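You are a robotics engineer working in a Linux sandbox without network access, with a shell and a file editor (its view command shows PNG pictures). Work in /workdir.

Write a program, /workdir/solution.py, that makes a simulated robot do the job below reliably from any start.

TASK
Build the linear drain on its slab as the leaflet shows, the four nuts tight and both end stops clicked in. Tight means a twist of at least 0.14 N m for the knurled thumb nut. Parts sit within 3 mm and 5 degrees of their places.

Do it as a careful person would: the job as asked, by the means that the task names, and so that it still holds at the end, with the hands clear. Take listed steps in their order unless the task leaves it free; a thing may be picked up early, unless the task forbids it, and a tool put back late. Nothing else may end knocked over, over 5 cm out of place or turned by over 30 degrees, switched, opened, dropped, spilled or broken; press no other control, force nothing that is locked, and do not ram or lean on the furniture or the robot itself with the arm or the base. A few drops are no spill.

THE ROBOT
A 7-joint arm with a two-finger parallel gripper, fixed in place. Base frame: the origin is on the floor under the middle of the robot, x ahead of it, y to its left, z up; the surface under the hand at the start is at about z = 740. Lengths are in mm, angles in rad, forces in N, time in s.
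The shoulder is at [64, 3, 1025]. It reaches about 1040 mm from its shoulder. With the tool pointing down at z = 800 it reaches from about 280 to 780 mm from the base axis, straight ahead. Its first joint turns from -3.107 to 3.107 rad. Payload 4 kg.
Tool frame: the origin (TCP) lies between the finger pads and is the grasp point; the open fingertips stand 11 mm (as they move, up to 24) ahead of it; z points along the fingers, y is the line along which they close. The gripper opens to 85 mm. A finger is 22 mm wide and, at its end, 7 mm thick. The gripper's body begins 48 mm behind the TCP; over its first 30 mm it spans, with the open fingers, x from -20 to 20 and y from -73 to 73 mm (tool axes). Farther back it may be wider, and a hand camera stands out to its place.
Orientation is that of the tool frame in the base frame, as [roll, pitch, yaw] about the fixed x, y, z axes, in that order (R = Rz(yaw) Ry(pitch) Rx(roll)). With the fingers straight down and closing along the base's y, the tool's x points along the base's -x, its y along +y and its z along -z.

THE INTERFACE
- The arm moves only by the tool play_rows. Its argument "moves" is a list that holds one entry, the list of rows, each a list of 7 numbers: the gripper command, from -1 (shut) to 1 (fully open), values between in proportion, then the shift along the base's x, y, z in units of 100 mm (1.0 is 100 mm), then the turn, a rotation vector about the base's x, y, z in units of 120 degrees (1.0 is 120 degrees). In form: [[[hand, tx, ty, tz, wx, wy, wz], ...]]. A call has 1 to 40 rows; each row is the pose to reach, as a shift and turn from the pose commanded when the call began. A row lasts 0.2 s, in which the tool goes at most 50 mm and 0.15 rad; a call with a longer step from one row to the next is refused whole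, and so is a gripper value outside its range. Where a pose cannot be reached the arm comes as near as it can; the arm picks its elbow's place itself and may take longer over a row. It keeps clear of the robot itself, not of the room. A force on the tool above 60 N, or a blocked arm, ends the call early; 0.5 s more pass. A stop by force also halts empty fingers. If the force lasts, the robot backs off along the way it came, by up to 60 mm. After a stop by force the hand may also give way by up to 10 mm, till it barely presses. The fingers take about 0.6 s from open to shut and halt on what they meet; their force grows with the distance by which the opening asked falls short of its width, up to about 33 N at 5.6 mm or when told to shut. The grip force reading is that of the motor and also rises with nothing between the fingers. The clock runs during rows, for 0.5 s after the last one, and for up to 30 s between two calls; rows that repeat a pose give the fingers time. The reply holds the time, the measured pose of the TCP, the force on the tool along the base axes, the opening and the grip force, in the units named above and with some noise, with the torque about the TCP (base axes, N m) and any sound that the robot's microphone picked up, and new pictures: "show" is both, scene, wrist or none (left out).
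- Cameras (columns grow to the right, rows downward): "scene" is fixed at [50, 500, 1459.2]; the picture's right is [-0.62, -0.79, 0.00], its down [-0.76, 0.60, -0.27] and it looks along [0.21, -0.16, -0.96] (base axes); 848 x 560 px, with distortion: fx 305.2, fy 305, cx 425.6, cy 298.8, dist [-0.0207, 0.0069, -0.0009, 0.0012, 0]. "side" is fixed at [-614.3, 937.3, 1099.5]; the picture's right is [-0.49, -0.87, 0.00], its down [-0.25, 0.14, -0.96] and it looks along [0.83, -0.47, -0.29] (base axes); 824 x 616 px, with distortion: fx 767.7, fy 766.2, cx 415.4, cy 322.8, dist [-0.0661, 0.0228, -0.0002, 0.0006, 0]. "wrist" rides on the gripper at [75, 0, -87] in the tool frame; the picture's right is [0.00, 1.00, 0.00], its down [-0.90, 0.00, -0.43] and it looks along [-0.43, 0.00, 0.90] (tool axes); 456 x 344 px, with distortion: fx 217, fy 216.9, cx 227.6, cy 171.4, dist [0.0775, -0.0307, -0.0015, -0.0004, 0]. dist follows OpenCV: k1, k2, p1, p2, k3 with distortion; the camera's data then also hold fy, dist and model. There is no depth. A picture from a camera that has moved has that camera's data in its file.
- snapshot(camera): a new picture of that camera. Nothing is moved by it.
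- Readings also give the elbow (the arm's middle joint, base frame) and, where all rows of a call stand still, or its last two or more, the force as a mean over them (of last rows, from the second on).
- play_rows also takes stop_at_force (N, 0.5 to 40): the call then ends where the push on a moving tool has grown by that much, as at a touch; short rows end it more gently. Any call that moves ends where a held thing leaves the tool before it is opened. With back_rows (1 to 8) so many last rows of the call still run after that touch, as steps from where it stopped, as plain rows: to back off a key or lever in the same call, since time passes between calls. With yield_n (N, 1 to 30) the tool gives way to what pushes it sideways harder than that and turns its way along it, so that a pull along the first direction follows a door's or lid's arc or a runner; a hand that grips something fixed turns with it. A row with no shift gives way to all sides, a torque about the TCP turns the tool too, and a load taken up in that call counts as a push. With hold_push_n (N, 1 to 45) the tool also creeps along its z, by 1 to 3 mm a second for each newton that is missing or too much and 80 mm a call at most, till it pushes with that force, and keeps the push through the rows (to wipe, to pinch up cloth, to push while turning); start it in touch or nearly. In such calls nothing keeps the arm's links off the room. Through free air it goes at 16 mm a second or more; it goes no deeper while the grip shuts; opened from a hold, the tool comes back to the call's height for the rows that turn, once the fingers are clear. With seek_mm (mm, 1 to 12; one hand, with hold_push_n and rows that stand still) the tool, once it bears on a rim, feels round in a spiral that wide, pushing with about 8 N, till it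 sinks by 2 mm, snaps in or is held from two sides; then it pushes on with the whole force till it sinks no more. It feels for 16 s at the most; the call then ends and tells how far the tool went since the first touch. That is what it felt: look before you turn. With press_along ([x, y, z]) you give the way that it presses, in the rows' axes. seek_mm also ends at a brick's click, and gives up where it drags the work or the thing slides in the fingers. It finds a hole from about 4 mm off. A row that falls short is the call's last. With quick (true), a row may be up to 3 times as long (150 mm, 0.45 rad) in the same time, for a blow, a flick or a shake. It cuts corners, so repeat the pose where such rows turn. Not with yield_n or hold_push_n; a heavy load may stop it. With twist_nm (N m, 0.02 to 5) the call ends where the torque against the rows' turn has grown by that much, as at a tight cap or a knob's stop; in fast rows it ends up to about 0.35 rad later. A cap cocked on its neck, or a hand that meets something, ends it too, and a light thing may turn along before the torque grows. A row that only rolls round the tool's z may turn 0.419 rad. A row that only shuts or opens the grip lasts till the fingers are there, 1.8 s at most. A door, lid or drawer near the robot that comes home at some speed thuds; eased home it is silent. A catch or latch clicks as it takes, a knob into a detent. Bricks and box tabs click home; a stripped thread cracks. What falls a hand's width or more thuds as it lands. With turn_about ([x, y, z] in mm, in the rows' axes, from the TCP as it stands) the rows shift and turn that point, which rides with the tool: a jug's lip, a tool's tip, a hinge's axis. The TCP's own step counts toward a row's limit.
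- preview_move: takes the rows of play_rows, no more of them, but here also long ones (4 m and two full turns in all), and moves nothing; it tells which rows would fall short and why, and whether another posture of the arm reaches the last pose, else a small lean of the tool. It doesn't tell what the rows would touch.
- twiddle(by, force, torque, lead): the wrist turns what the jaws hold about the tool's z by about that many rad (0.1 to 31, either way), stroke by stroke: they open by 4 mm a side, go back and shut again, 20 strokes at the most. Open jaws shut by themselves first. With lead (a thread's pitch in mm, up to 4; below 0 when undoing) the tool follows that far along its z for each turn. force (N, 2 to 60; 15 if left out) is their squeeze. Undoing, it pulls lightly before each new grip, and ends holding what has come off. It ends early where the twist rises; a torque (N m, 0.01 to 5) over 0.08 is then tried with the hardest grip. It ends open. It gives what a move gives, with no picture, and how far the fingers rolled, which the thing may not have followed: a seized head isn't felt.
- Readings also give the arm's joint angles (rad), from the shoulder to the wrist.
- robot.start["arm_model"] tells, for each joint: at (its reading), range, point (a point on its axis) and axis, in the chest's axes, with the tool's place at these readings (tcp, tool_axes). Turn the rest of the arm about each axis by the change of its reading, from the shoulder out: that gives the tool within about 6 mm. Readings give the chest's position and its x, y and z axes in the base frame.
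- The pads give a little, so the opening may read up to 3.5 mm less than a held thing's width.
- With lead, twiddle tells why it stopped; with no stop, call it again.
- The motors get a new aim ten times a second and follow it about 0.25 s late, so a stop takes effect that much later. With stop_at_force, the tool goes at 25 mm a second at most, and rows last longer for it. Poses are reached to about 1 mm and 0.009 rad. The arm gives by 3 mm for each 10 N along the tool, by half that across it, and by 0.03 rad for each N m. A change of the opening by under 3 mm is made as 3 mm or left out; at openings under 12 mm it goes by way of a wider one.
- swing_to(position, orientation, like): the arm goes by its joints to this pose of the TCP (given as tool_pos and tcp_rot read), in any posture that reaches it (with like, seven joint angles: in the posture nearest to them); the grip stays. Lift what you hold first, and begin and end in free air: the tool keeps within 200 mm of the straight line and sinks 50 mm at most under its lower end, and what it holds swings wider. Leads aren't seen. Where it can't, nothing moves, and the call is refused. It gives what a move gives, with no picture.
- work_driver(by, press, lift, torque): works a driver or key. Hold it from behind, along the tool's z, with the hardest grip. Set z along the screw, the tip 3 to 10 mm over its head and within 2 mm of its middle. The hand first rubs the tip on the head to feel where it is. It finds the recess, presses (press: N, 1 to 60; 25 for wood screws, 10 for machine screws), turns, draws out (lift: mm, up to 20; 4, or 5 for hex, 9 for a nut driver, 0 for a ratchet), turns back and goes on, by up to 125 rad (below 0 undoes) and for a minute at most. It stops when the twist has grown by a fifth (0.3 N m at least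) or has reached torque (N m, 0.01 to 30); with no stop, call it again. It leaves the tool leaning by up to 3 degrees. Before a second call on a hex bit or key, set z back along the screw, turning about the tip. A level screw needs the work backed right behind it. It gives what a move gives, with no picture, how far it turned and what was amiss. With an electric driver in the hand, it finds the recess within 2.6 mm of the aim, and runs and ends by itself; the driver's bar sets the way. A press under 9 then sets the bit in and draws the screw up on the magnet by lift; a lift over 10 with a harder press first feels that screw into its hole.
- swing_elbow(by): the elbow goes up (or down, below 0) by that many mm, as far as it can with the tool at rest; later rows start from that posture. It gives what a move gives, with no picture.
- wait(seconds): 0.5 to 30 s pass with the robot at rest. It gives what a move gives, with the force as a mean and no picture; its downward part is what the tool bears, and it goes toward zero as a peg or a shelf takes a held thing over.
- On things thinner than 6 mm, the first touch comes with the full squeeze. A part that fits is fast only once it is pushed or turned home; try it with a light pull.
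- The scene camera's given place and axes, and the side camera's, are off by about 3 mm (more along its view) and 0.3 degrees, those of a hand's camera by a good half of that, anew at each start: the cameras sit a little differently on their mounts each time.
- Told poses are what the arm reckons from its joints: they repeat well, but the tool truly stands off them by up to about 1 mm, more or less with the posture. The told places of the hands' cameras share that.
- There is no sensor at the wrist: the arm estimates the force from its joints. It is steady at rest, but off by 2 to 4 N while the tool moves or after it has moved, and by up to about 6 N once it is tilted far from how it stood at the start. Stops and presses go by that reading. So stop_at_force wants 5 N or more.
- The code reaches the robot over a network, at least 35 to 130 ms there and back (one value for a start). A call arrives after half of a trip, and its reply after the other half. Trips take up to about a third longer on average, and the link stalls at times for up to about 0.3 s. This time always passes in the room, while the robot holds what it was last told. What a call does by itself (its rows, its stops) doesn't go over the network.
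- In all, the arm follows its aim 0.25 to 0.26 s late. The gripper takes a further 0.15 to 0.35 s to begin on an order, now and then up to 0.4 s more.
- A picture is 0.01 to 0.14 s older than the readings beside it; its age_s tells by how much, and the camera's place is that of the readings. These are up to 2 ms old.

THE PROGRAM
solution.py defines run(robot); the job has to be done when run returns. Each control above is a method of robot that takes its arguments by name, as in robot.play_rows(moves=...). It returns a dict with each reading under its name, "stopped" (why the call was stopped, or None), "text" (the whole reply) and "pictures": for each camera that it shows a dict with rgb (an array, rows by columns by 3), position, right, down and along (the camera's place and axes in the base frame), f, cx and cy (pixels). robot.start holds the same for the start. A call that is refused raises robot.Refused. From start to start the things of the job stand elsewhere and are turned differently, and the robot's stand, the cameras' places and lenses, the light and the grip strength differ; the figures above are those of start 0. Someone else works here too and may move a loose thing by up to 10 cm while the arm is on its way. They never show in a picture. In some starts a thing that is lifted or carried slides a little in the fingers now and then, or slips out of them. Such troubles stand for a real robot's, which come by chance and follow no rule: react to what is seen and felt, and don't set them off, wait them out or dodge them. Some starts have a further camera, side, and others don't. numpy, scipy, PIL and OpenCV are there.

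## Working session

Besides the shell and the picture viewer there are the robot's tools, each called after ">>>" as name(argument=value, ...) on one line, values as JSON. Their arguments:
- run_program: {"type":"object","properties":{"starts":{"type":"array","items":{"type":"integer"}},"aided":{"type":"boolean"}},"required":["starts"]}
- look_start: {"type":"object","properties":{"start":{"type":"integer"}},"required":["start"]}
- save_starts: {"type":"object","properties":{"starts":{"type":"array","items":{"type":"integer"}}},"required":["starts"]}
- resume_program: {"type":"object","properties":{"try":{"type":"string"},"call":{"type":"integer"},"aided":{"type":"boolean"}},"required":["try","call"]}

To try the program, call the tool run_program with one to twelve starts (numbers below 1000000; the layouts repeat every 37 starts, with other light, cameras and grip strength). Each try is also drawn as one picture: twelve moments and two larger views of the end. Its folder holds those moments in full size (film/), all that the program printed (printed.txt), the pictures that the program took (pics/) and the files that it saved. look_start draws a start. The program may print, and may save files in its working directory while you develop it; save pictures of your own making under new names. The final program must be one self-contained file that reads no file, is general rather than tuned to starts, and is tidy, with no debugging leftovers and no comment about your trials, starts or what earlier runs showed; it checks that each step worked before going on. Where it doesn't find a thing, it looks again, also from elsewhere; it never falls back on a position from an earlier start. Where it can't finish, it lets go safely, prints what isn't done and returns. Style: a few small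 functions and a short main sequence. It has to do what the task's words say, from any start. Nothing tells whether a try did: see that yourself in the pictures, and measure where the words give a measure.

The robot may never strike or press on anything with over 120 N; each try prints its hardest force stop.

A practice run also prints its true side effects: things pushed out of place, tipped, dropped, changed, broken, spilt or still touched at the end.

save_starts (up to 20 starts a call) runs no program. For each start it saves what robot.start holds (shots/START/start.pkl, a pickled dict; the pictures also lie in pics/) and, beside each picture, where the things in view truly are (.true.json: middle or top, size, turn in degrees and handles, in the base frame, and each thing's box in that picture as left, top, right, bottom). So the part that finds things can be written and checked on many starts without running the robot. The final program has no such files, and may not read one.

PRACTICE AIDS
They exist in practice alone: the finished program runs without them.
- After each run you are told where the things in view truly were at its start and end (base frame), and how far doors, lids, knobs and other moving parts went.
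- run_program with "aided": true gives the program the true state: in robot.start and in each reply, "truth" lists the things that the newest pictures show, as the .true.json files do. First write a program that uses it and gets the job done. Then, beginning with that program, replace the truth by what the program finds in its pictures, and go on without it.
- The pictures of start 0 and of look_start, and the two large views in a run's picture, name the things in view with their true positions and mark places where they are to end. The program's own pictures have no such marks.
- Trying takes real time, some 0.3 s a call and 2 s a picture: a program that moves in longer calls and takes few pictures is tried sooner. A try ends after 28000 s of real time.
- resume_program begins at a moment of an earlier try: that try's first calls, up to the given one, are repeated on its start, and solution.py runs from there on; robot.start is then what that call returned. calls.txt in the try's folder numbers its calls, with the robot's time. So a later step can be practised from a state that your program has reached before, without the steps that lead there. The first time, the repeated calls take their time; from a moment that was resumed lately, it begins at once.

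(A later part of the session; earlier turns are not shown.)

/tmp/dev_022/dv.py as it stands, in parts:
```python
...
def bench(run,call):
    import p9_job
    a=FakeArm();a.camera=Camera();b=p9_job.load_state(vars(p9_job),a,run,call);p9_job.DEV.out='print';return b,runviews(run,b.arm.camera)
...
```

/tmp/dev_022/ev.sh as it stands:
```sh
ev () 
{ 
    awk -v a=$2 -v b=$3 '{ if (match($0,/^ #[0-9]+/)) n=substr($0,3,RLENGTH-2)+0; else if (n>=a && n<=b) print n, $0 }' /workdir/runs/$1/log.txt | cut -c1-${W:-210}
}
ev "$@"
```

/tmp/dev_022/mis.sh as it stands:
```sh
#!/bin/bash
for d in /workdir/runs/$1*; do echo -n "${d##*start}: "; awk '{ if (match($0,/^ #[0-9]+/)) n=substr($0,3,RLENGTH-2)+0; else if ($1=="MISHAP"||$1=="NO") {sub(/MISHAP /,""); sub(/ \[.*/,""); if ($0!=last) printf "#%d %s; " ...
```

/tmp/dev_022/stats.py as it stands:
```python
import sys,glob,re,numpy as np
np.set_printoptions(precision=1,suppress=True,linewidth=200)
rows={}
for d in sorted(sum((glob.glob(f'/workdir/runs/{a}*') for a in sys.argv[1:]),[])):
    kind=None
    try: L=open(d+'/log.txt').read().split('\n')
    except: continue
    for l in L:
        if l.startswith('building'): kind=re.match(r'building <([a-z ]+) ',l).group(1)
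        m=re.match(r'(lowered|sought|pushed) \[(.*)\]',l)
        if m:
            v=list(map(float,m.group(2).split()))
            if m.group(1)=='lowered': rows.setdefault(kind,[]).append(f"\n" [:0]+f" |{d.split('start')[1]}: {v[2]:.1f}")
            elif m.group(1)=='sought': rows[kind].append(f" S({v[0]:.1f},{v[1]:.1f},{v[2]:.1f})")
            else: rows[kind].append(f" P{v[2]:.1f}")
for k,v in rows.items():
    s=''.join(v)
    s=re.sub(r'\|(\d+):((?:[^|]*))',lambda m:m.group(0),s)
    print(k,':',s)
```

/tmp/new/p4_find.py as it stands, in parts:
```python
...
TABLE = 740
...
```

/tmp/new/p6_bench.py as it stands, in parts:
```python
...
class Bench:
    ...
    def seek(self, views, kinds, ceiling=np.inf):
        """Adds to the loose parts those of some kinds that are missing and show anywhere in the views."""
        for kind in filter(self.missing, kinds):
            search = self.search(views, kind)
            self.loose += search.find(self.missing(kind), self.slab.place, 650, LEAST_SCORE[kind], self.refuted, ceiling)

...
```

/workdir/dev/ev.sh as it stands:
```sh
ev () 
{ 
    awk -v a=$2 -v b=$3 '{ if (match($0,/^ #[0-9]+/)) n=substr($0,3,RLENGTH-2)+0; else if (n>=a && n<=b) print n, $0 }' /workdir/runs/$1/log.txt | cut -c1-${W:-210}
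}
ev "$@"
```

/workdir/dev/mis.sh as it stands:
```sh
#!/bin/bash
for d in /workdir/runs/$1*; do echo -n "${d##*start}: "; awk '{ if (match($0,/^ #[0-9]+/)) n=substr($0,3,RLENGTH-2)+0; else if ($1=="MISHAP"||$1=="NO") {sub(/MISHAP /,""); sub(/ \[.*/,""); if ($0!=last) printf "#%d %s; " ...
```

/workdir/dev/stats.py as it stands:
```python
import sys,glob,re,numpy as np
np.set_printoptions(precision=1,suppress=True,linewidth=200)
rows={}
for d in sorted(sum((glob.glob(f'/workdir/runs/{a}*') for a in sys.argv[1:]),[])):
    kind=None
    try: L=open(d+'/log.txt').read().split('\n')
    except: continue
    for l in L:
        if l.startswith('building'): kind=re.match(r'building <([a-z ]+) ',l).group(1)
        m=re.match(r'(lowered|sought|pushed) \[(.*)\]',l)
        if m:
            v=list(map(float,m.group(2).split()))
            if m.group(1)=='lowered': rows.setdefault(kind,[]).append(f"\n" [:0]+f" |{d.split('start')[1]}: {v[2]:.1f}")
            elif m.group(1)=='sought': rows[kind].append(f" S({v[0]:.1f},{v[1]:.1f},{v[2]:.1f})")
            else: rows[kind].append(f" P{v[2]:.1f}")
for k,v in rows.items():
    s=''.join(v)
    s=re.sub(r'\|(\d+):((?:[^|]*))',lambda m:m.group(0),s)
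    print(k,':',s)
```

```bash
cd /workdir/dev; cat > t52.py <<'EOF'
from dv import *
from p9_job import *
import p4_find,p6_bench
run='023_start116';first=sorted(glob.glob(f'/workdir/runs/{run}/state*.pkl'));n=int(first[0][-8:-4])
b,V=bench(run,n);cs=[c for c in V if c<=n]
print([t for t in b.loose if t.kind in('end stop','nut')])
b.loose=[t for t in b.loose if t.kind not in('end stop','nut')]
b.seek([V[c] for c in cs[-6:]],['end stop'],TABLE+15)
EOF
python3 t52.py; grep "found end stop" ../runs/023_start116/log.txt | head -12
```

```text
[<end stop [513.5 377.7 770.2] z[-0.01 -0.01  1.  ] x134.8 s0.88>, <end stop [553.  337.9 768.7] z[-0. -0.  1.] x134.2 s0.75>, <nut [497.  202.6 766.6] z[-0. -0.  1.] x0.3 s0.91>, <nut [536.5 162.8 766.6] z[0. 0. 1.] x2.1 s0.90>, <nut [457.5 242.4 766.7] z[-0.  0.  1.] x-4.7 s0.91>, <nut [418.  282.  766.6] z[-0.  0.  1.] x-54.7 s0.84>]
found end stop [552.37 337.39 768.6] 0.36 <end stop [553. 337.9 768.7] z[-0. -0. 1.] x134.2 s0.74>
found end stop [496.37 200.89 768.6] 0.28 <end stop [491.7 201.9 778.1] z[0.99 0.16 -0.] x98.9 s0.28>
found end stop [510.37 389.89 768.6] 0.26 <end stop [513.5 377.7 770.2] z[-0.01 -0.01 1.] x134.8 s0.89>
found end stop [415.87 281.39 768.6] 0.25 <end stop [409.2 283.7 778.1] z[0.68 -0.73 -0.] x42.8 s0.28>
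found end stop [692.37 442.39 756.64] 0.23 <end stop [702.1 448.2 766.2] z[0.75 -0.65 -0.16] x48.9 s0.73>
found end stop [464.87 78.39 756.64] 0.20 <end stop [461.9 70. 756.6] z[-0. 0. 1.] x44.8 s0.49>
found end stop [632.87 505.39 756.64] 0.19 <end stop [649.6 494.1 768.4] z[0.41 -0.36 0.84] x57.7 s0.71>
found end stop [587.37 -44.11 756.64] 0.19 <end stop [574.8 -39.8 767.5] z[-0.51 0.33 0.8] x59.6 s0.48>
found end stop [538.37 158.89 768.6] 0.18 <end stop [540.7 159.1 778.1] z[0.5 -0.87 -0.] x30.0 s0.24>
found end stop [538.37 4.89 756.64] 0.18 <end stop [542.8 -11.6 756.6] z[0. -0. 1.] x43.6 s0.45>
found end stop [370.37 176.39 756.64] 0.17 <end stop [358.4 178.5 768.] z[0.27 -0.52 0.81] x29.7 s0.45>
found end stop [552.37 337.39 768.6] 0.36 <end stop [553. 337.9 768.7] z[-0. -0. 1.] x134.2 s0.75>
found end stop [496.37 200.89 768.6] 0.29 <end stop [493.6 198.1 778.1] z[0.66 -0.75 -0.] x41.1 s0.28>
found end stop [415.87 281.39 768.6] 0.26 <end stop [409.1 283.7 778.1] z[0.68 -0.73 -0.] x42.8 s0.28>
found end stop [510.37 389.89 768.6] 0.25 <end stop [513.5 377.7 770.2] z[-0.01 -0.01 1.] x134.8 s0.88>
found end stop [692.37 442.39 756.64] 0.23 <end stop [702.1 448.2 766.2] z[0.75 -0.65 -0.16] x48.9 s0.73>
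found end stop [464.87 78.39 756.64] 0.20 <end stop [461.9 70. 756.6] z[-0. 0. 1.] x44.8 s0.50>
found end stop [632.87 505.39 756.64] 0.19 <end stop [648.5 504.2 756.7] z[0. 0. 1.] x45.3 s0.55>
found end stop [587.37 -44.11 756.64] 0.19 <end stop [581.5 -51.1 756.6] z[-0. 0. 1.] x44.7 s0.50>
found end stop [538.37 158.89 768.6] 0.18 <end stop [540.7 159.1 778.1] z[0.5 -0.87 -0.] x30.0 s0.24>
found end stop [538.37 4.89 756.64] 0.18 <end stop [539.9 -8.6 756.6] z[-0. -0. 1.] x43.6 s0.45>
found end stop [370.37 176.39 756.64] 0.17 <end stop [362.9 169. 756.6] z[0. -0. 1.] x43.6 s0.45>
```

>>> run_program(starts=[123,124,125,126,127,128,129,130,131,132,133,134])

```text
start 123: the program ran to its end; ended at 2142 s after 663 calls; force stops 0; side effects: none; picture: runs/024_start123/film.png
truly, at the start (base frame, mm): outlet seal middle [435.0, 357.0, 763.0], turned -45.0 degrees; height sleeve middle [324.0, 339.0, 748.0], turned 32.0 degrees; height sleeve middle [452.0, 454.0, 748.0], turned 48.0 degrees; height sleeve middle [521.0, 248.0, 768.0], turned 136.0 degrees; height sleeve middle [344.0, 362.0, 748.0], turned 88.0 degrees; drain channel middle [29.0, 787.0, 779.0], turned 45.0 degrees; support bridge middle [639.0, 250.0, 748.0], turned 118.0 degrees; support bridge middle [567.0, 317.0, 766.0], turned -75.0 degrees; odour trap middle [488.0, 304.0, 765.0], turned -45.0 degrees; hair sieve middle [505.0, 194.0, 767.0], turned -152.0 degrees; tile carrier middle [114.0, 702.0, 756.0], turned 45.0 degrees; stone strip middle [525.0, 467.0, 758.0], turned 152.0 degrees; stone strip middle [594.0, 410.0, 758.0], turned 45.0 degrees; stone strip middle [647.0, 357.0, 758.0], turned 45.0 degrees; knurled thumb nut middle [383.0, 317.0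, 766.0], turned -45.0 degrees; knurled thumb nut middle [422.0, 278.0, 766.0], turned -45.0 degrees
truly, at the end (base frame, mm): outlet seal middle [290.0, 558.0, 779.0], turned -14.0 degrees; height sleeve middle [190.0, 579.0, 776.0], turned -150.0 degrees; height sleeve middle [270.0, 659.0, 776.0], turned -13.0 degrees; height sleeve middle [390.0, 538.0, 776.0], turned 165.0 degrees; height sleeve middle [310.0, 459.0, 776.0], turned -29.0 degrees; drain channel middle [290.0, 559.0, 795.0], turned 135.0 degrees; support bridge middle [240.0, 609.0, 809.0], turned -45.0 degrees; support bridge middle [339.0, 509.0, 809.0], turned -45.0 degrees; odour trap middle [290.0, 559.0, 790.0], turned -42.0 degrees; hair sieve middle [290.0, 559.0, 803.0], turned -123.0 degrees; tile carrier middle [289.0, 559.0, 823.0], turned 134.0 degrees; stone strip middle [289.0, 558.0, 829.0], turned -46.0 degrees; stone strip middle [233.0, 616.0, 829.0], turned 135.0 degrees; stone strip middle [346.0, 501.0, 829.0], turned 135.0 degrees; knurled thumb nut middle [390.0, 538.0, 809.0], turned -53.0 degrees; knurled thumb nut middle [310.0, 458.0, 809.0], turned -36.0 degrees
The drain is built.

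start 124: the program ran to its end; ended at 1847 s after 507 calls; force stops 0; side effects: none; picture: runs/024_start124/film.png
truly, at the start (base frame, mm): outlet seal middle [432.0, 339.0, 763.0], turned -44.0 degrees; height sleeve middle [493.0, 495.0, 748.0], turned 47.0 degrees; height sleeve middle [394.0, 203.0, 768.0], turned 87.0 degrees; height sleeve middle [428.0, 186.0, 768.0], turned -44.0 degrees; height sleeve middle [480.0, 147.0, 768.0], turned 103.0 degrees; drain channel middle [42.0, 804.0, 779.0], turned 48.0 degrees; support bridge middle [555.0, 318.0, 766.0], turned -44.0 degrees; support bridge middle [610.0, 258.0, 766.0], turned -58.0 degrees; odour trap middle [486.0, 287.0, 765.0], turned -44.0 degrees; hair sieve middle [540.0, 235.0, 767.0], turned -44.0 degrees; tile carrier middle [130.0, 723.0, 756.0], turned 48.0 degrees; stone strip middle [536.0, 447.0, 758.0], turned 46.0 degrees; stone strip middle [590.0, 395.0, 758.0], turned 46.0 degrees; stone strip middle [644.0, 343.0, 758.0], turned 46.0 degrees; knurled thumb nut middle [378.0, 307.0, 763.0], turned -92.0 degrees; knurled thumb nut middle [421.0, 260.0, 766.0], turned -44.0 degrees
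truly, at the end (base frame, mm): outlet seal middle [291.0, 559.0, 779.0], turned -14.0 degrees; height sleeve middle [190.0, 579.0, 776.0], turned -15.0 degrees; height sleeve middle [271.0, 659.0, 776.0], turned 131.0 degrees; height sleeve middle [310.0, 458.0, 776.0], turned 7.0 degrees; height sleeve middle [391.0, 538.0, 776.0], turned 149.0 degrees; drain channel middle [291.0, 559.0, 795.0], turned 135.0 degrees; support bridge middle [242.0, 608.0, 809.0], turned -45.0 degrees; support bridge middle [340.0, 509.0, 809.0], turned -45.0 degrees; odour trap middle [291.0, 558.0, 790.0], turned -40.0 degrees; hair sieve middle [291.0, 558.0, 803.0], turned -11.0 degrees; tile carrier middle [291.0, 558.0, 823.0], turned 135.0 degrees; stone strip middle [348.0, 501.0, 829.0], turned 135.0 degrees; stone strip middle [234.0, 616.0, 829.0], turned 134.0 degrees; stone strip middle [291.0, 558.0, 829.0], turned 135.0 degrees; knurled thumb nut middle [190.0, 578.0, 809.0], turned -57.0 degrees; knurled thumb nut middle [270.0, 659.0, 809.0], turned -48.0 degrees
The drain is built.

start 125: the program ran to its end; ended at 2087 s after 624 calls; force stops 0; side effects: none; picture: runs/024_start125/film.png
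truly, at the start (base frame, mm): outlet seal middle [541.0, 251.0, 763.0], turned -45.0 degrees; height sleeve middle [441.0, 200.0, 768.0], turned 130.0 degrees; height sleeve middle [508.0, 122.0, 768.0], turned -13.0 degrees; height sleeve middle [748.0, 152.0, 748.0], turned 45.0 degrees; height sleeve middle [662.0, 257.0, 768.0], turned 45.0 degrees; drain channel middle [123.0, 685.0, 779.0], turned 45.0 degrees; support bridge middle [616.0, 93.0, 766.0], turned 85.0 degrees; support bridge middle [703.0, 188.0, 766.0], turned -45.0 degrees; odour trap middle [553.0, 51.0, 765.0], turned -80.0 degrees; hair sieve middle [647.0, 145.0, 767.0], turned -45.0 degrees; tile carrier middle [208.0, 601.0, 756.0], turned 45.0 degrees; stone strip middle [617.0, 358.0, 758.0], turned 130.0 degrees; stone strip middle [700.0, 304.0, 758.0], turned 45.0 degrees; stone strip middle [782.0, 215.0, 757.0], turned 144.0 degrees; knurled thumb nut middle [489.0, 211.0, 766.0], turned -45.0 degrees; knurled thumb nut middle [528.0, 172.0, 766.0], turned -45.0 degrees
truly, at the end (base frame, mm): outlet seal middle [396.0, 451.0, 779.0], turned -16.0 degrees; height sleeve middle [495.0, 431.0, 776.0], turned 137.0 degrees; height sleeve middle [415.0, 351.0, 776.0], turned 16.0 degrees; height sleeve middle [295.0, 472.0, 776.0], turned 12.0 degrees; height sleeve middle [376.0, 551.0, 776.0], turned 105.0 degrees; drain channel middle [397.0, 451.0, 795.0], turned 135.0 degrees; support bridge middle [348.0, 500.0, 809.0], turned 135.0 degrees; support bridge middle [445.0, 401.0, 809.0], turned -46.0 degrees; odour trap middle [397.0, 451.0, 790.0], turned -36.0 degrees; hair sieve middle [397.0, 450.0, 803.0], turned 8.0 degrees; tile carrier middle [397.0, 451.0,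 823.0], turned 134.0 degrees; stone strip middle [453.0, 393.0, 829.0], turned -46.0 degrees; stone strip middle [341.0, 509.0, 829.0], turned 134.0 degrees; stone strip middle [397.0, 451.0, 829.0], turned -46.0 degrees; knurled thumb nut middle [376.0, 552.0, 809.0], turned -46.0 degrees; knurled thumb nut middle [496.0, 431.0, 809.0], turned -42.0 degrees
The drain is built.

start 126: the program ran to its end; ended at 1968 s after 554 calls; force stops 0; side effects: none; picture: runs/024_start126/film.png
truly, at the start (base frame, mm): outlet seal middle [470.0, 251.0, 763.0], turned -45.0 degrees; height sleeve middle [384.0, 177.0, 768.0], turned -45.0 degrees; height sleeve middle [424.0, 138.0, 768.0], turned -45.0 degrees; height sleeve middle [554.0, 139.0, 768.0], turned 124.0 degrees; height sleeve middle [507.0, 11.0, 756.0], turned -32.0 degrees; drain channel middle [46.0, 678.0, 779.0], turned 45.0 degrees; support bridge middle [593.0, 228.0, 766.0], turned -45.0 degrees; support bridge middle [342.0, 220.0, 748.0], turned -100.0 degrees; odour trap middle [523.0, 198.0, 765.0], turned -45.0 degrees; hair sieve middle [622.0, 176.0, 767.0], turned 116.0 degrees; tile carrier middle [131.0, 594.0, 756.0], turned 45.0 degrees; stone strip middle [576.0, 357.0, 758.0], turned 45.0 degrees; stone strip middle [629.0, 304.0, 758.0], turned 45.0 degrees; stone strip middle [696.0, 204.0, 757.0], turned -63.0 degrees; knurled thumb nut middle [418.0, 211.0, 766.0], turned -45.0 degrees; knurled thumb nut middle [457.0, 172.0, 766.0], turned -45.0 degrees
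truly, at the end (base frame, mm): outlet seal middle [325.0, 453.0, 779.0], turned -22.0 degrees; height sleeve middle [425.0, 432.0, 776.0], turned -26.0 degrees; height sleeve middle [346.0, 352.0, 776.0], turned -16.0 degrees; height sleeve middle [305.0, 552.0, 776.0], turned 165.0 degrees; height sleeve middle [225.0, 471.0, 776.0], turned 48.0 degrees; drain channel middle [325.0, 453.0, 795.0], turned 135.0 degrees; support bridge middle [375.0, 405.0, 809.0], turned -45.0 degrees; support bridge middle [276.0, 503.0, 809.0], turned 135.0 degrees; odour trap middle [325.0, 453.0, 790.0], turned -22.0 degrees; hair sieve middle [325.0, 453.0, 803.0], turned 169.0 degrees; tile carrier middle [326.0, 454.0, 823.0], turned 135.0 degrees; stone strip middle [384.0, 396.0, 829.0], turned 135.0 degrees; stone strip middle [327.0, 454.0, 829.0], turned 135.0 degrees; stone strip middle [270.0, 510.0, 829.0], turned 135.0 degrees; knurled thumb nut middle [426.0, 433.0, 809.0], turned -48.0 degrees; knurled thumb nut middle [345.0, 352.0, 809.0], turned -56.0 degrees
The drain is built.

start 127: the program ran to its end; ended at 1897 s after 553 calls; force stops 0; side effects: none; picture: runs/024_start127/film.png
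truly, at the start (base frame, mm): outlet seal middle [539.0, -12.0, 758.0], turned -145.0 degrees; height sleeve middle [479.0, 269.0, 748.0], turned 49.0 degrees; height sleeve middle [646.0, 42.0, 748.0], turned -136.0 degrees; height sleeve middle [583.0, 148.0, 768.0], turned 93.0 degrees; height sleeve middle [456.0, 84.0, 768.0], turned 155.0 degrees; drain channel middle [125.0, 671.0, 779.0], turned 44.0 degrees; support bridge middle [628.0, 192.0, 766.0], turned -45.0 degrees; support bridge middle [668.0, 153.0, 766.0], turned -45.0 degrees; odour trap middle [520.0, 184.0, 765.0], turned -150.0 degrees; hair sieve middle [612.0, 110.0, 767.0], turned -45.0 degrees; tile carrier middle [209.0, 585.0, 756.0], turned 44.0 degrees; stone strip middle [612.0, 322.0, 758.0], turned 45.0 degrees; stone strip middle [665.0, 269.0, 758.0], turned 45.0 degrees; stone strip middle [718.0, 216.0, 758.0], turned 45.0 degrees; knurled thumb nut middle [434.0, 198.0, 763.0], turned 128.0 degrees; knurled thumb nut middle [493.0, 136.0, 766.0], turned -45.0 degrees
truly, at the end (base frame, mm): outlet seal middle [360.0, 417.0, 779.0], turned -68.0 degrees; height sleeve middle [340.0, 518.0, 776.0], turned 149.0 degrees; height sleeve middle [261.0, 437.0, 776.0], turned 60.0 degrees; height sleeve middle [381.0, 317.0, 776.0], turned 134.0 degrees; height sleeve middle [461.0, 397.0, 776.0], turned -169.0 degrees; drain channel middle [361.0, 417.0, 795.0], turned 134.0 degrees; support bridge middle [312.0, 466.0, 809.0], turned -46.0 degrees; support bridge middle [409.0, 367.0, 809.0], turned -46.0 degrees; odour trap middle [361.0, 417.0, 790.0], turned -124.0 degrees; hair sieve middle [361.0, 417.0, 803.0], turned 6.0 degrees; tile carrier middle [360.0, 418.0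, 823.0], turned 134.0 degrees; stone strip middle [416.0, 359.0, 829.0], turned 134.0 degrees; stone strip middle [304.0, 475.0, 829.0], turned 134.0 degrees; stone strip middle [360.0, 417.0, 829.0], turned 134.0 degrees; knurled thumb nut middle [260.0, 437.0, 809.0], turned -53.0 degrees; knurled thumb nut middle [341.0, 517.0, 809.0], turned -28.0 degrees
The drain is built.

start 128: the program ran to its end; ended at 1836 s after 509 calls; force stops 0; side effects: none; picture: runs/024_start128/film.png
truly, at the start (base frame, mm): outlet seal middle [506.0, 357.0, 763.0], turned -45.0 degrees; height sleeve middle [580.0, 130.0, 748.0], turned 36.0 degrees; height sleeve middle [673.0, 283.0, 768.0], turned 166.0 degrees; height sleeve middle [555.0, 124.0, 756.0], turned 97.0 degrees; height sleeve middle [517.0, 210.0, 768.0], turned -45.0 degrees; drain channel middle [112.0, 802.0, 779.0], turned 46.0 degrees; support bridge middle [628.0, 334.0, 766.0], turned -45.0 degrees; support bridge middle [471.0, 156.0, 748.0], turned 121.0 degrees; odour trap middle [571.0, 296.0, 765.0], turned 121.0 degrees; hair sieve middle [612.0, 251.0, 767.0], turned -45.0 degrees; tile carrier middle [199.0, 719.0, 756.0], turned 46.0 degrees; stone strip middle [612.0, 463.0, 758.0], turned 45.0 degrees; stone strip middle [665.0, 410.0, 758.0], turned 45.0 degrees; stone strip middle [718.0, 357.0, 758.0], turned 45.0 degrees; knurled thumb nut middle [453.0, 317.0, 766.0], turned -45.0 degrees; knurled thumb nut middle [493.0, 278.0, 766.0], turned -45.0 degrees
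truly, at the end (base frame, mm): outlet seal middle [360.0, 559.0, 779.0], turned -23.0 degrees; height sleeve middle [261.0, 578.0, 776.0], turned -122.0 degrees; height sleeve middle [381.0, 458.0, 776.0], turned -158.0 degrees; height sleeve middle [341.0, 659.0, 776.0], turned 149.0 degrees; height sleeve middle [461.0, 539.0, 776.0], turned -20.0 degrees; drain channel middle [361.0, 558.0, 795.0], turned 134.0 degrees; support bridge middle [410.0, 508.0, 809.0], turned -46.0 degrees; support bridge middle [312.0, 608.0, 809.0], turned 134.0 degrees; odour trap middle [361.0, 559.0, 790.0], turned 134.0 degrees; hair sieve middle [361.0, 558.0, 803.0], turned -12.0 degrees; tile carrier middle [362.0, 559.0, 823.0], turned 134.0 degrees; stone strip middle [418.0, 501.0, 829.0], turned 134.0 degrees; stone strip middle [361.0, 559.0, 829.0], turned 134.0 degrees; stone strip middle [305.0, 617.0, 829.0], turned 135.0 degrees; knurled thumb nut middle [260.0, 579.0, 809.0], turned -53.0 degrees; knurled thumb nut middle [461.0, 539.0, 809.0], turned -58.0 degrees
The drain is built.

start 129: the program ran to its end; ended at 2865 s after 905 calls; force stops 0; side effects: none; picture: runs/024_start129/film.png
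truly, at the start (base frame, mm): outlet seal middle [541.0, 251.0, 763.0], turned -45.0 degrees; height sleeve middle [506.0, 50.0, 748.0], turned -46.0 degrees; height sleeve middle [436.0, 182.0, 768.0], turned 104.0 degrees; height sleeve middle [802.0, 198.0, 748.0], turned -114.0 degrees; height sleeve middle [650.0, 107.0, 768.0], turned 26.0 degrees; drain channel middle [138.0, 684.0, 779.0], turned 47.0 degrees; support bridge middle [748.0, 169.0, 748.0], turned 169.0 degrees; support bridge middle [631.0, 139.0, 766.0], turned -48.0 degrees; odour trap middle [594.0, 198.0, 765.0], turned -45.0 degrees; hair sieve middle [655.0, 221.0, 767.0], turned -76.0 degrees; tile carrier middle [226.0, 603.0, 756.0], turned 47.0 degrees; stone strip middle [647.0, 357.0, 758.0], turned 45.0 degrees; stone strip middle [700.0, 304.0, 758.0], turned 45.0 degrees; stone strip middle [753.0, 251.0, 758.0], turned 45.0 degrees; knurled thumb nut middle [489.0, 211.0, 766.0], turned -45.0 degrees; knurled thumb nut middle [528.0, 172.0, 766.0], turned -45.0 degrees
truly, at the end (base frame, mm): outlet seal middle [396.0, 452.0, 779.0], turned -20.0 degrees; height sleeve middle [376.0, 551.0, 776.0], turned 43.0 degrees; height sleeve middle [496.0, 431.0, 776.0], turned 119.0 degrees; height sleeve middle [296.0, 472.0, 776.0], turned 59.0 degrees; height sleeve middle [416.0, 351.0, 776.0], turned 93.0 degrees; drain channel middle [395.0, 452.0, 795.0], turned 135.0 degrees; support bridge middle [346.0, 503.0, 809.0], turned -46.0 degrees; support bridge middle [444.0, 402.0, 809.0], turned 134.0 degrees; odour trap middle [396.0, 452.0, 790.0], turned -14.0 degrees; hair sieve middle [396.0, 452.0, 803.0], turned -35.0 degrees; tile carrier middle [396.0, 452.0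, 823.0], turned -46.0 degrees; stone strip middle [453.0, 393.0, 829.0], turned 134.0 degrees; stone strip middle [396.0, 451.0, 829.0], turned 134.0 degrees; stone strip middle [339.0, 511.0, 829.0], turned 134.0 degrees; knurled thumb nut middle [376.0, 552.0, 809.0], turned -37.0 degrees; knurled thumb nut middle [415.0, 351.0, 809.0], turned -48.0 degrees
The drain is built.

start 130: the program ran to its end; ended at 2110 s after 645 calls; force stops 0; side effects: none; picture: runs/024_start130/film.png
truly, at the start (base frame, mm): outlet seal middle [435.0, 216.0, 763.0], turned -45.0 degrees; height sleeve middle [409.0, 88.0, 768.0], turned -61.0 degrees; height sleeve middle [409.0, 36.0, 756.0], turned 31.0 degrees; height sleeve middle [342.0, 79.0, 748.0], turned -47.0 degrees; height sleeve middle [558.0, 57.0, 756.0], turned -84.0 degrees; drain channel middle [15.0, 637.0, 779.0], turned 45.0 degrees; support bridge middle [557.0, 192.0, 766.0], turned -45.0 degrees; support bridge middle [597.0, 153.0, 766.0], turned -45.0 degrees; odour trap middle [498.0, 153.0, 765.0], turned -139.0 degrees; hair sieve middle [541.0, 110.0, 767.0], turned -45.0 degrees; tile carrier middle [100.0, 553.0, 756.0], turned 45.0 degrees; stone strip middle [541.0, 322.0, 758.0], turned 45.0 degrees; stone strip middle [594.0, 269.0, 758.0], turned 45.0 degrees; stone strip middle [647.0, 216.0, 758.0], turned 45.0 degrees; knurled thumb nut middle [383.0, 176.0, 766.0], turned -45.0 degrees; knurled thumb nut middle [422.0, 136.0, 766.0], turned -45.0 degrees
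truly, at the end (base frame, mm): outlet seal middle [289.0, 416.0, 779.0], turned -27.0 degrees; height sleeve middle [389.0, 397.0, 776.0], turned -35.0 degrees; height sleeve middle [269.0, 518.0, 776.0], turned 102.0 degrees; height sleeve middle [188.0, 436.0, 776.0], turned 120.0 degrees; height sleeve middle [309.0, 317.0, 776.0], turned -48.0 degrees; drain channel middle [289.0, 417.0, 795.0], turned 135.0 degrees; support bridge middle [240.0, 467.0, 809.0], turned -45.0 degrees; support bridge middle [339.0, 368.0, 809.0], turned -45.0 degrees; odour trap middle [289.0, 417.0, 790.0], turned -107.0 degrees; hair sieve middle [288.0, 417.0, 803.0], turned 4.0 degrees; tile carrier middle [289.0, 418.0, 823.0], turned 135.0 degrees; stone strip middle [289.0, 418.0, 829.0], turned 136.0 degrees; stone strip middle [232.0, 475.0, 829.0], turned 135.0 degrees; stone strip middle [347.0, 361.0, 829.0], turned 135.0 degrees; knurled thumb nut middle [390.0, 397.0, 809.0], turned -53.0 degrees; knurled thumb nut middle [309.0, 316.0, 809.0], turned -34.0 degrees
The drain is built.

start 131: the program ran to its end; ended at 1913 s after 542 calls; force stops 0; side effects: none; picture: runs/024_start131/film.png
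truly, at the start (base frame, mm): outlet seal middle [529.0, 315.0, 763.0], turned -41.0 degrees; height sleeve middle [433.0, 263.0, 768.0], turned 14.0 degrees; height sleeve middle [523.0, 111.0, 748.0], turned 125.0 degrees; height sleeve middle [622.0, 107.0, 748.0], turned 51.0 degrees; height sleeve middle [673.0, 280.0, 768.0], turned 105.0 degrees; drain channel middle [134.0, 771.0, 779.0], turned 45.0 degrees; support bridge middle [757.0, 242.0, 748.0], turned 85.0 degrees; support bridge middle [699.0, 185.0, 748.0], turned 54.0 degrees; odour trap middle [586.0, 265.0, 765.0], turned -41.0 degrees; hair sieve middle [642.0, 216.0, 767.0], turned -41.0 degrees; tile carrier middle [164.0, 631.0, 756.0], turned 53.0 degrees; stone strip middle [628.0, 428.0, 758.0], turned 49.0 degrees; stone strip middle [684.0, 378.0, 758.0], turned 49.0 degrees; stone strip middle [741.0, 329.0, 758.0], turned 49.0 degrees; knurled thumb nut middle [480.0, 271.0, 766.0], turned -41.0 degrees; knurled thumb nut middle [522.0, 235.0, 766.0], turned -41.0 degrees
truly, at the end (base frame, mm): outlet seal middle [396.0, 521.0, 779.0], turned -5.0 degrees; height sleeve middle [496.0, 502.0, 776.0], turned 27.0 degrees; height sleeve middle [376.0, 622.0, 776.0], turned -96.0 degrees; height sleeve middle [296.0, 542.0, 776.0], turned -30.0 degrees; height sleeve middle [415.0, 422.0, 776.0], turned 124.0 degrees; drain channel middle [396.0, 521.0, 795.0], turned 135.0 degrees; support bridge middle [446.0, 471.0, 809.0], turned 135.0 degrees; support bridge middle [346.0, 571.0, 809.0], turned -45.0 degrees; odour trap middle [396.0, 521.0, 790.0], turned -25.0 degrees; hair sieve middle [396.0, 522.0, 803.0], turned 3.0 degrees; tile carrier middle [396.0, 522.0, 823.0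], turned 135.0 degrees; stone strip middle [338.0, 580.0, 829.0], turned 135.0 degrees; stone strip middle [397.0, 521.0, 829.0], turned 135.0 degrees; stone strip middle [453.0, 465.0, 829.0], turned 135.0 degrees; knurled thumb nut middle [295.0, 542.0, 809.0], turned -36.0 degrees; knurled thumb nut middle [376.0, 622.0, 809.0], turned -33.0 degrees
The drain is built.

start 132: the program ran to its end; ended at 2059 s after 595 calls; force stops 0; side effects: none; picture: runs/024_start132/film.png
truly, at the start (base frame, mm): outlet seal middle [506.0, 286.0, 763.0], turned -45.0 degrees; height sleeve middle [419.0, 213.0, 768.0], turned -45.0 degrees; height sleeve middle [459.0, 173.0, 768.0], turned -45.0 degrees; height sleeve middle [499.0, 134.0, 768.0], turned -45.0 degrees; height sleeve middle [482.0, 85.0, 748.0], turned 130.0 degrees; drain channel middle [99.0, 712.0, 779.0], turned 45.0 degrees; support bridge middle [628.0, 263.0, 766.0], turned -45.0 degrees; support bridge middle [668.0, 223.0, 766.0], turned -45.0 degrees; odour trap middle [559.0, 233.0, 765.0], turned -45.0 degrees; hair sieve middle [619.0, 151.0, 767.0], turned -151.0 degrees; tile carrier middle [184.0, 628.0, 756.0], turned 45.0 degrees; stone strip middle [612.0, 392.0, 758.0], turned 45.0 degrees; stone strip middle [665.0, 339.0, 758.0], turned 45.0 degrees; stone strip middle [718.0, 286.0, 758.0], turned 45.0 degrees; knurled thumb nut middle [426.0, 297.0, 754.0], turned 136.0 degrees; knurled thumb nut middle [493.0, 207.0, 766.0], turned -45.0 degrees
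truly, at the end (base frame, mm): outlet seal middle [361.0, 488.0, 779.0], turned -15.0 degrees; height sleeve middle [461.0, 468.0, 776.0], turned -29.0 degrees; height sleeve middle [341.0, 589.0, 776.0], turned -3.0 degrees; height sleeve middle [380.0, 388.0, 776.0], turned -11.0 degrees; height sleeve middle [260.0, 508.0, 776.0], turned 154.0 degrees; drain channel middle [361.0, 488.0, 795.0], turned 135.0 degrees; support bridge middle [410.0, 439.0, 809.0], turned -45.0 degrees; support bridge middle [311.0, 538.0, 809.0], turned -45.0 degrees; odour trap middle [360.0, 488.0, 790.0], turned -32.0 degrees; hair sieve middle [360.0, 488.0, 803.0], turned -116.0 degrees; tile carrier middle [361.0, 489.0, 823.0], turned 135.0 degrees; stone strip middle [419.0, 431.0, 829.0], turned 135.0 degrees; stone strip middle [362.0, 489.0, 829.0], turned 135.0 degrees; stone strip middle [305.0, 545.0, 829.0], turned 135.0 degrees; knurled thumb nut middle [260.0, 507.0, 809.0], turned 177.0 degrees; knurled thumb nut middle [461.0, 468.0, 809.0], turned -48.0 degrees
The drain is built.

start 133: the program ran to its end; ended at 79 s after 15 calls; force stops 0; side effects: none; picture: runs/024_start133/film.png
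truly, at the start (base frame, mm): outlet seal middle [506.0, 286.0, 763.0], turned -45.0 degrees; height sleeve middle [428.0, 278.0, 756.0], turned 80.0 degrees; height sleeve middle [494.0, 81.0, 748.0], turned -22.0 degrees; height sleeve middle [394.0, 220.0, 768.0], turned -38.0 degrees; height sleeve middle [554.0, 97.0, 768.0], turned 127.0 degrees; drain channel middle [85.0, 709.0, 779.0], turned 46.0 degrees; support bridge middle [628.0, 263.0, 766.0], turned -45.0 degrees; support bridge middle [794.0, 269.0, 748.0], turned 144.0 degrees; odour trap middle [559.0, 233.0, 765.0], turned -45.0 degrees; hair sieve middle [663.0, 229.0, 767.0], turned 112.0 degrees; tile carrier middle [171.0, 625.0, 756.0], turned 46.0 degrees; stone strip middle [612.0, 392.0, 758.0], turned 45.0 degrees; stone strip middle [665.0, 339.0, 758.0], turned 45.0 degrees; stone strip middle [718.0, 286.0, 758.0], turned 45.0 degrees; knurled thumb nut middle [453.0, 247.0, 766.0], turned -45.0 degrees; knurled thumb nut middle [493.0, 207.0, 766.0], turned -45.0 degrees
truly, at the end (base frame, mm): outlet seal middle [506.0, 286.0, 763.0], turned -45.0 degrees; height sleeve middle [428.0, 278.0, 756.0], turned 80.0 degrees; height sleeve middle [494.0, 81.0, 748.0], turned -22.0 degrees; height sleeve middle [394.0, 220.0, 768.0], turned -38.0 degrees; height sleeve middle [554.0, 97.0, 768.0], turned 127.0 degrees; drain channel middle [85.0, 709.0, 779.0], turned 46.0 degrees; support bridge middle [628.0, 263.0, 766.0], turned -45.0 degrees; support bridge middle [794.0, 269.0, 748.0], turned 144.0 degrees; odour trap middle [559.0, 233.0, 765.0], turned -45.0 degrees; hair sieve middle [663.0, 229.0, 767.0], turned 112.0 degrees; tile carrier middle [171.0, 625.0, 756.0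], turned 46.0 degrees; stone strip middle [612.0, 392.0, 758.0], turned 45.0 degrees; stone strip middle [665.0, 339.0, 758.0], turned 45.0 degrees; stone strip middle [718.0, 286.0, 758.0], turned 45.0 degrees; knurled thumb nut middle [453.0, 247.0, 766.0], turned -45.0 degrees; knurled thumb nut middle [493.0, 207.0, 766.0], turned -45.0 degrees
Stopped, as the slab is nowhere to be seen. Not done: seal, sleeve, sleeve, sleeve, sleeve, channel, nut, nut, nut, nut, end stop, end stop, trap, sieve, bridge, bridge, carrier, strip, strip, strip.

start 134: the program ran to its end; ended at 1826 s after 521 calls; force stops 0; side effects: none; picture: runs/024_start134/film.png
truly, at the start (base frame, mm): outlet seal middle [470.0, 322.0, 763.0], turned -45.0 degrees; height sleeve middle [506.0, 100.0, 768.0], turned -6.0 degrees; height sleeve middle [379.0, 198.0, 748.0], turned -39.0 degrees; height sleeve middle [397.0, 251.0, 768.0], turned -37.0 degrees; height sleeve middle [432.0, 123.0, 748.0], turned -48.0 degrees; drain channel middle [77.0, 770.0, 779.0], turned -139.0 degrees; support bridge middle [593.0, 298.0, 766.0], turned -45.0 degrees; support bridge middle [659.0, 244.0, 760.0], turned -115.0 degrees; odour trap middle [523.0, 269.0, 765.0], turned -45.0 degrees; hair sieve middle [576.0, 216.0, 767.0], turned -45.0 degrees; tile carrier middle [141.0, 658.0, 756.0], turned 46.0 degrees; stone strip middle [576.0, 428.0, 758.0], turned 45.0 degrees; stone strip middle [629.0, 375.0, 758.0], turned 45.0 degrees; stone strip middle [682.0, 322.0, 758.0], turned 45.0 degrees; knurled thumb nut middle [418.0, 282.0, 766.0], turned -45.0 degrees; knurled thumb nut middle [458.0, 243.0, 766.0], turned -45.0 degrees
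truly, at the end (base frame, mm): outlet seal middle [326.0, 524.0, 779.0], turned -21.0 degrees; height sleeve middle [426.0, 503.0, 776.0], turned 39.0 degrees; height sleeve middle [305.0, 624.0, 776.0], turned 62.0 degrees; height sleeve middle [345.0, 422.0, 776.0], turned -7.0 degrees; height sleeve middle [225.0, 544.0, 776.0], turned 16.0 degrees; drain channel middle [326.0, 524.0, 795.0], turned -45.0 degrees; support bridge middle [375.0, 473.0, 809.0], turned -45.0 degrees; support bridge middle [277.0, 573.0, 809.0], turned -45.0 degrees; odour trap middle [326.0, 523.0, 790.0], turned -34.0 degrees; hair sieve middle [326.0, 524.0, 803.0], turned -9.0 degrees; tile carrier middle [325.0, 524.0, 823.0], turned 135.0 degrees; stone strip middle [325.0, 524.0, 829.0], turned 135.0 degrees; stone strip middle [382.0, 467.0, 829.0], turned 135.0 degrees; stone strip middle [268.0, 581.0, 829.0], turned 135.0 degrees; knurled thumb nut middle [426.0, 503.0, 809.0], turned -49.0 degrees; knurled thumb nut middle [345.0, 423.0, 809.0], turned -31.0 degrees
The drain is built.
```

```bash
cd /workdir/dev; ./mis.sh 024; W=200 bash ev.sh 024_start133 0 20; python3 stats.py 024 | tail -20
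```

```text
123: #67 NO GRASP <sleeve; #450 the bridge is not in the fingers; #585 the strip is not in the fingers; 
124: 
125: #134 the channel is not in the fingers; +
126: #476 the strip is not in the fingers; 
127: #476 the strip is not in the fingers; 
128: 
129: #271 the fingers did not get round the nut; #407 NO GRASP <bridge; #443 no bridge is to be seen; +++#745 the carrier is not fast in its seat; #817 the strip does not go into its seat; 
130: #217 the nut is not in the fingers; #496 the bridge is not in the fingers; 
131: 
132: #263 the nut is not in the fingers; #470 NO GRASP <bridge; #498 the carrier is not in the fingers; 
133: 
134: 
2 found slab [-78. 503.97 756.] 0.38 <slab [0. 0. 0.] z[0. 0. 1.] x0.0 s0.00>
2 found slab [283. 180.97 756.] 0.31 <slab [0. 0. 0.] z[0. 0. 1.] x0.0 s0.00>
2 found slab [530. 541.97 756.] 0.20 <slab [359.9 489.5 759.9] z[0. 0. 1.] x135.1 s0.82>
2 found slab [93. 750.97 756.] 0.12 <slab [0. 0. 0.] z[0. 0. 1.] x0.0 s0.00>
2 found slab [568. 104.97 756.] 0.11 <slab [0. 0. 0.] z[0. 0. 1.] x0.0 s0.00>
2 found slab [-21. 636.97 756.] 0.07 <slab [0. 0. 0.] z[0. 0. 1.] x0.0 s0.00>
2 found slab [321. 313.97 756.] 0.05 <slab [0. 0. 0.] z[0. 0. 1.] x0.0 s0.00>
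4 found slab [-195.19 557.87 756.] 0.37 <slab [-160.7 570.6 760.] z[0. -0. 1.] x135.1 s0.56>
4 found slab [184.81 291.87 756.] 0.29 <slab [208.1 371.6 760.] z[-0. 0. 1.] x135.0 s0.50>
4 found slab [-252.19 424.87 756.] 0.25 <slab [-160.7 570.6 760.] z[0. -0. 1.] x135.1 s0.56>
4 found slab [469.81 614.87 756.] 0.16 <slab [359. 489.6 759.9] z[0. -0. 1.] x135.1 s0.70>
4 found slab [-233.19 690.87 756.] 0.14 <slab [-160.7 570.6 760.] z[0. -0. 1.] x135.1 s0.56>
4 found slab [222.81 424.87 756.] 0.10 <slab [235.9 343.9 760.] z[0. -0. 1.] x135.1 s0.47>
4 found slab [431.81 481.87 756.] 0.05 <slab [0. 0. 0.] z[0. 0. 1.] x0.0 s0.00>
4 found slab [-62.19 500.87 756.] 0.05 <slab [-160.7 570.6 760.] z[0. -0. 1.] x135.1 s0.56>
6 found slab [563.97 -138. 756.] 0.37 <slab [0. 0. 0.] z[0. 0. 1.] x0.0 s0.00>
6 found slab [525.97 489. 756.] 0.24 <slab [359.7 489.5 760.1] z[0. -0. 1.] x135.1 s0.73>
6 found slab [354.97 52. 756.] 0.22 <slab [0. 0. 0.] z[0. 0. 1.] x0.0 s0.00>
6 found slab [259.97 508. 756.] 0.14 <slab [359.7 489.5 760.1] z[0. -0. 1.] x135.1 s0.73>
6 found slab [563.97 14. 756.] 0.12 <slab [527.2 -87.2 760.] z[0. 0. 1.] x126.0 s0.29>
6 found slab [392.97 546. 756.] 0.08 <slab [359.7 489.5 760.1] z[0. -0. 1.] x135.1 s0.73>
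6 found slab [696.97 71. 756.] 0.05 <slab [525.8 -91.1 760.] z[0. -0. 1.] x124.8 s0.28>
8 found slab [656. -285. 756.] 0.36 <slab [623. -217.4 760.] z[0. 0. 1.] x135.1 s0.50>
8 found slab [485. -323. 756.] 0.25 <slab [472.8 -349.4 760.] z[-0. -0. 1.] x141.7 s0.30>
8 found slab [314. 114. 756.] 0.22 <slab [466.4 -58.9 760.] z[0. 0. 1.] x134.5 s0.49>
8 found slab [466. 114. 756.] 0.11 <slab [466.4 -58.9 760.] z[0. 0. 1.] x134.5 s0.49>
8 found slab [409. 380. 756.] 0.07 <slab [0. 0. 0.] z[0. 0. 1.] x0.0 s0.00>
8 found slab [542. -190. 756.] 0.07 <slab [676.4 -270.5 760.] z[0. 0. 1.] x135.1 s0.49>
8 found slab [504. -57. 756.] 0.05 <slab [646. -240.2 760.] z[0. 0. 1.] x135.1 s0.50>
8 found slab [561. 380. 756.] 0.04 <slab [0. 0. 0.] z[0. 0. 1.] x0.0 s0.00>
9 short [-129.54 74.63 -15.16]
11 found slab [541.7 -348.7 756.] 0.34 <slab [469.7 -385. 760.] z[0. -0. 1.] x134.8 s0.34>
11 found slab [370.7 -538.7 756.] 0.24 <slab [304.7 -534.4 760.] z[0. 0. 1.] x135.2 s0.42>
11 found slab [294.7 -101.7 756.] 0.20 <slab [370. -135. 760.] z[0. -0. 1.] x136.8 s0.37>
11 found slab [503.7 -481.7 756.] 0.13 <slab [304.7 -534.4 760.] z[0. 0. 1.] x135.2 s0.42>
11 found slab [85.7 -215.7 756.] 0.10 <slab [204.6 -336.4 760.] z[0. -0. 1.] x148.3 s0.33>
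11 found slab [256.7 -443.7 756.] 0.05 <slab [304.7 -534.4 760.] z[0. 0. 1.] x135.2 s0.41>
11 found slab [617.7 12.3 756.] 0.05 <slab [431.8 -180.1 760.] z[0. 0. 1.] x134.0 s0.33>
13 found slab [345. -596. 756.] 0.36 <slab [307.1 -547.7 760.] z[0. 0. 1.] x135.0 s0.27>
13 found slab [-73. -463. 756.] 0.32 <slab [-65.8 -471.6 760.] z[0. 0. 1.] x135.2 s0.51>
13 found slab [364. -444. 756.] 0.21 <slab [340.7 -588.3 760.] z[0. 0. 1.] x140.4 s0.28>
13 found slab [-282. -330. 756.] 0.20 <slab [-157.4 -380.5 760.] z[-0. 0. 1.] x135.2 s0.43>
13 found slab [98. -596. 756.] 0.11 <slab [-65.8 -471.5 760.] z[0. 0. 1.] x135.2 s0.51>
13 found slab [231. -501. 756.] 0.07 <slab [62. -598.6 760.] z[0. 0. 1.] x135.2 s0.38>
13 found slab [-92. -197. 756.] 0.05 <slab [-157.5 -380.4 760.] z[-0. 0. 1.] x135.2 s0.43>
seal :  |123: 10.5 S(-0.7,-0.6,0.3) P0.2 |124: 8.8 S(-1.0,0.0,0.3) P0.3 |125: 11.4 S(0.0,-0.5,0.4) P0.4 |126: 0.7 P0.5 |127: 0.7 P0.4 |128: 1.5 P1.5 |129: 1.6 P1.4 |130: 9.5 S(0.2,-1.6,-0.4) P-0.4 |131: 11.2 S(-0.5,-2.2,0.0) P-0.1 |132: 9.8 S(0.8,0.4,1.1) P1.0 |134: 1.1 P0.6
sleeve :  |123: 0.9 |123: 0.3 |123: 0.6 |123: 0.9 |124: 1.0 |124: 0.2 |124: 1.1 |124: 0.2 |125: 0.6 |125: 0.8 |125: 0.8 |125: 0.4 |126: 0.3 |126: 0.2 |126: 0.5 |126: 44.4 S(-0.7,-2.7,-0.6) |127: -0.3 |127: 0.5 |127: 0.0 |127: -0.0 |128: 0.4 |128: 0.2 |128: 0.7 |128: 0.6 |129: 0.3 |129: 0.3 |129: 0.4 |129: 0.8 |130: 0.1 |130: -0.1 |130: -0.3 |130: 43.2 S(-0.7,-1.9,-2.0) |131: 8.1 S(0.7,1.3,0.8) |131: 0.8 |131: 0.5 |131: 0.2 |132: 0.1 |132: 44.7 S(-0.5,-0.6,-0.3) |132: -0.7 |132: -0.4 |134: 0.3 |134: 44.7 S(-0.2,-1.9,0.3) |134: 0.1 |134: 0.6
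channel :  |123: -0.2 P-0.2 |124: 16.5 S(1.4,-0.1,1.2) P1.1 |125: 15.4 S(-0.3,1.0,-1.8) P-1.9 |126: 0.2 P0.2 |127: 0.7 P0.6 |128: 16.4 S(-1.1,1.4,-0.1) P-0.3 |129: 0.8 P0.8 |130: 1.0 P1.0 |131: 15.4 S(-0.9,-0.7,-0.3) P-0.5 |132: 0.1 P0.1 |134: 1.2 P1.1
nut :  |123: 6.4 |123: 6.5 |123: 6.4 |123: 6.9 |124: 6.8 |124: 6.3 |124: 6.8 |124: 6.2 |125: 6.0 |125: 6.7 |125: 6.8 |125: 7.7 |126: 5.9 |126: 6.6 |126: 6.0 |126: 5.8 |127: 5.6 |127: 7.1 |127: 5.9 |127: 9.8 S(-0.3,-1.1,5.2) |128: 6.4 |128: 10.4 S(-1.3,-0.5,5.9) |128: 6.5 |128: 5.8 |129: 6.2 |129: 6.7 |129: 6.4 |129: 6.0 |130: 6.2 |130: 6.6 |130: 5.9 |130: 10.4 S(0.2,-1.6,5.9) |131: 6.9 |131: 6.7 |131: 6.9 |131: 7.2 |132: 5.7 |132: 10.0 S(-0.3,-1.4,5.4) |132: 5.3 |132: 5.9 |134: 5.9 |134: 6.1 |134: 6.2 |134: 6.1
end stop :  |123: 3.1 P1.9 |123: 1.8 P0.4 |124: 0.3 P-9.4 |124: 0.7 P-7.8 |125: 21.6 S(-0.8,-2.9,-0.1) P-3.6 |125: 0.6 P-2.4 |126: 0.8 P-0.8 |126: 0.6 P-0.8 |127: 21.1 S(-1.1,-1.6,0.1) P-8.6 |127: 21.9 S(0.1,0.2,0.5) P-6.6 |128: -0.5 P-1.9 |128: 20.1 S(-1.9,0.1,-2.0) P-3.1 |129: 20.2 S(-1.8,-2.3,-1.1) P-3.9 |129: 20.7 S(-0.5,-1.0,-0.6) P-2.9 |130: 21.4 S(0.4,0.0,0.3) P-0.9 |130: 0.2 P-1.1 |131: 0.5 P-0.7 |131: 0.9 P-0.4 |132: 20.8 S(-0.0,-0.4,-0.7) P-2.2 |132: 20.3 S(0.0,-0.2,-1.4) P-1.6 |134: -0.7 P-2.0 |134: 20.5 S(-0.2,-0.9,-1.2) P-2.6
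trap :  |123: 1.1 P0.8 |124: 1.6 P0.8 |125: 0.4 P-0.3 |126: 0.1 P0.1 |127: 14.5 S(-0.2,0.2,0.3) P0.1 |128: 13.0 S(-1.1,-0.4,0.4) P0.2 |129: -0.4 P-0.5 |130: 1.2 P0.9 |131: 1.7 P1.3 |132: 15.3 S(0.4,0.6,0.8) P0.7 |134: 14.7 S(-0.8,-0.9,-0.4) P-0.5
sieve :  |123: 0.7 |124: 1.1 |125: -0.3 |126: 0.2 |127: -0.6 |128: -0.5 |129: -0.7 |130: 0.1 |131: -0.2 |132: -0.1 |134: -0.1
bridge :  |123: 0.9 |123: -0.3 |124: -0.1 |124: 0.1 |125: 0.2 |125: -0.4 |126: 0.7 |126: 0.8 |127: 0.1 |127: -0.5 |128: -0.6 |128: -0.9 |129: 0.1 |129: 22.0 S(-0.9,0.4,-0.8) |130: -0.1 |130: 0.9 |131: 1.2 |131: 0.8 |132: 1.2 |132: 0.4 |134: -0.2 |134: -0.5
carrier :  |123: -0.1 |124: 0.3 |125: 0.2 |126: 0.4 |127: -0.1 |128: 6.0 S(-1.3,-0.4,2.3) |129: 3.6 |129: 0.2 |130: -0.3 |131: 1.4 |132: 0.8 |134: 0.4
strip :  |123: 0.1 |123: 1.0 |123: 0.6 |124: -0.1 |124: 3.5 S(-2.9,-1.6,1.4) |124: 1.0 |125: -0.3 |125: 1.8 |125: -0.2 |126: 0.9 |126: 2.3 |126: 2.3 |127: 0.0 |127: 0.4 |127: 2.6 |128: 1.3 |128: 0.3 |128: 0.7 |129: 1.2 |129: 4.1 S(-1.1,0.8,3.6) |129: 5.0 S(-6.3,0.6,5.4) |129: 11.1 S(0.5,-0.1,6.1) |129: 1.4 |129: 3.1 S(-2.1,-0.6,3.1) |129: 3.7 S(-0.4,0.0,2.7) |130: -0.7 |130: -0.1 |130: -0.8 |131: 0.5 |131: 1.2 |131: 6.3 S(-4.6,2.0,2.6) |132: 0.5 |132: 1.3 |132: 1.8 |134: -1.0 |134: 0.8 |134: -0.1
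```

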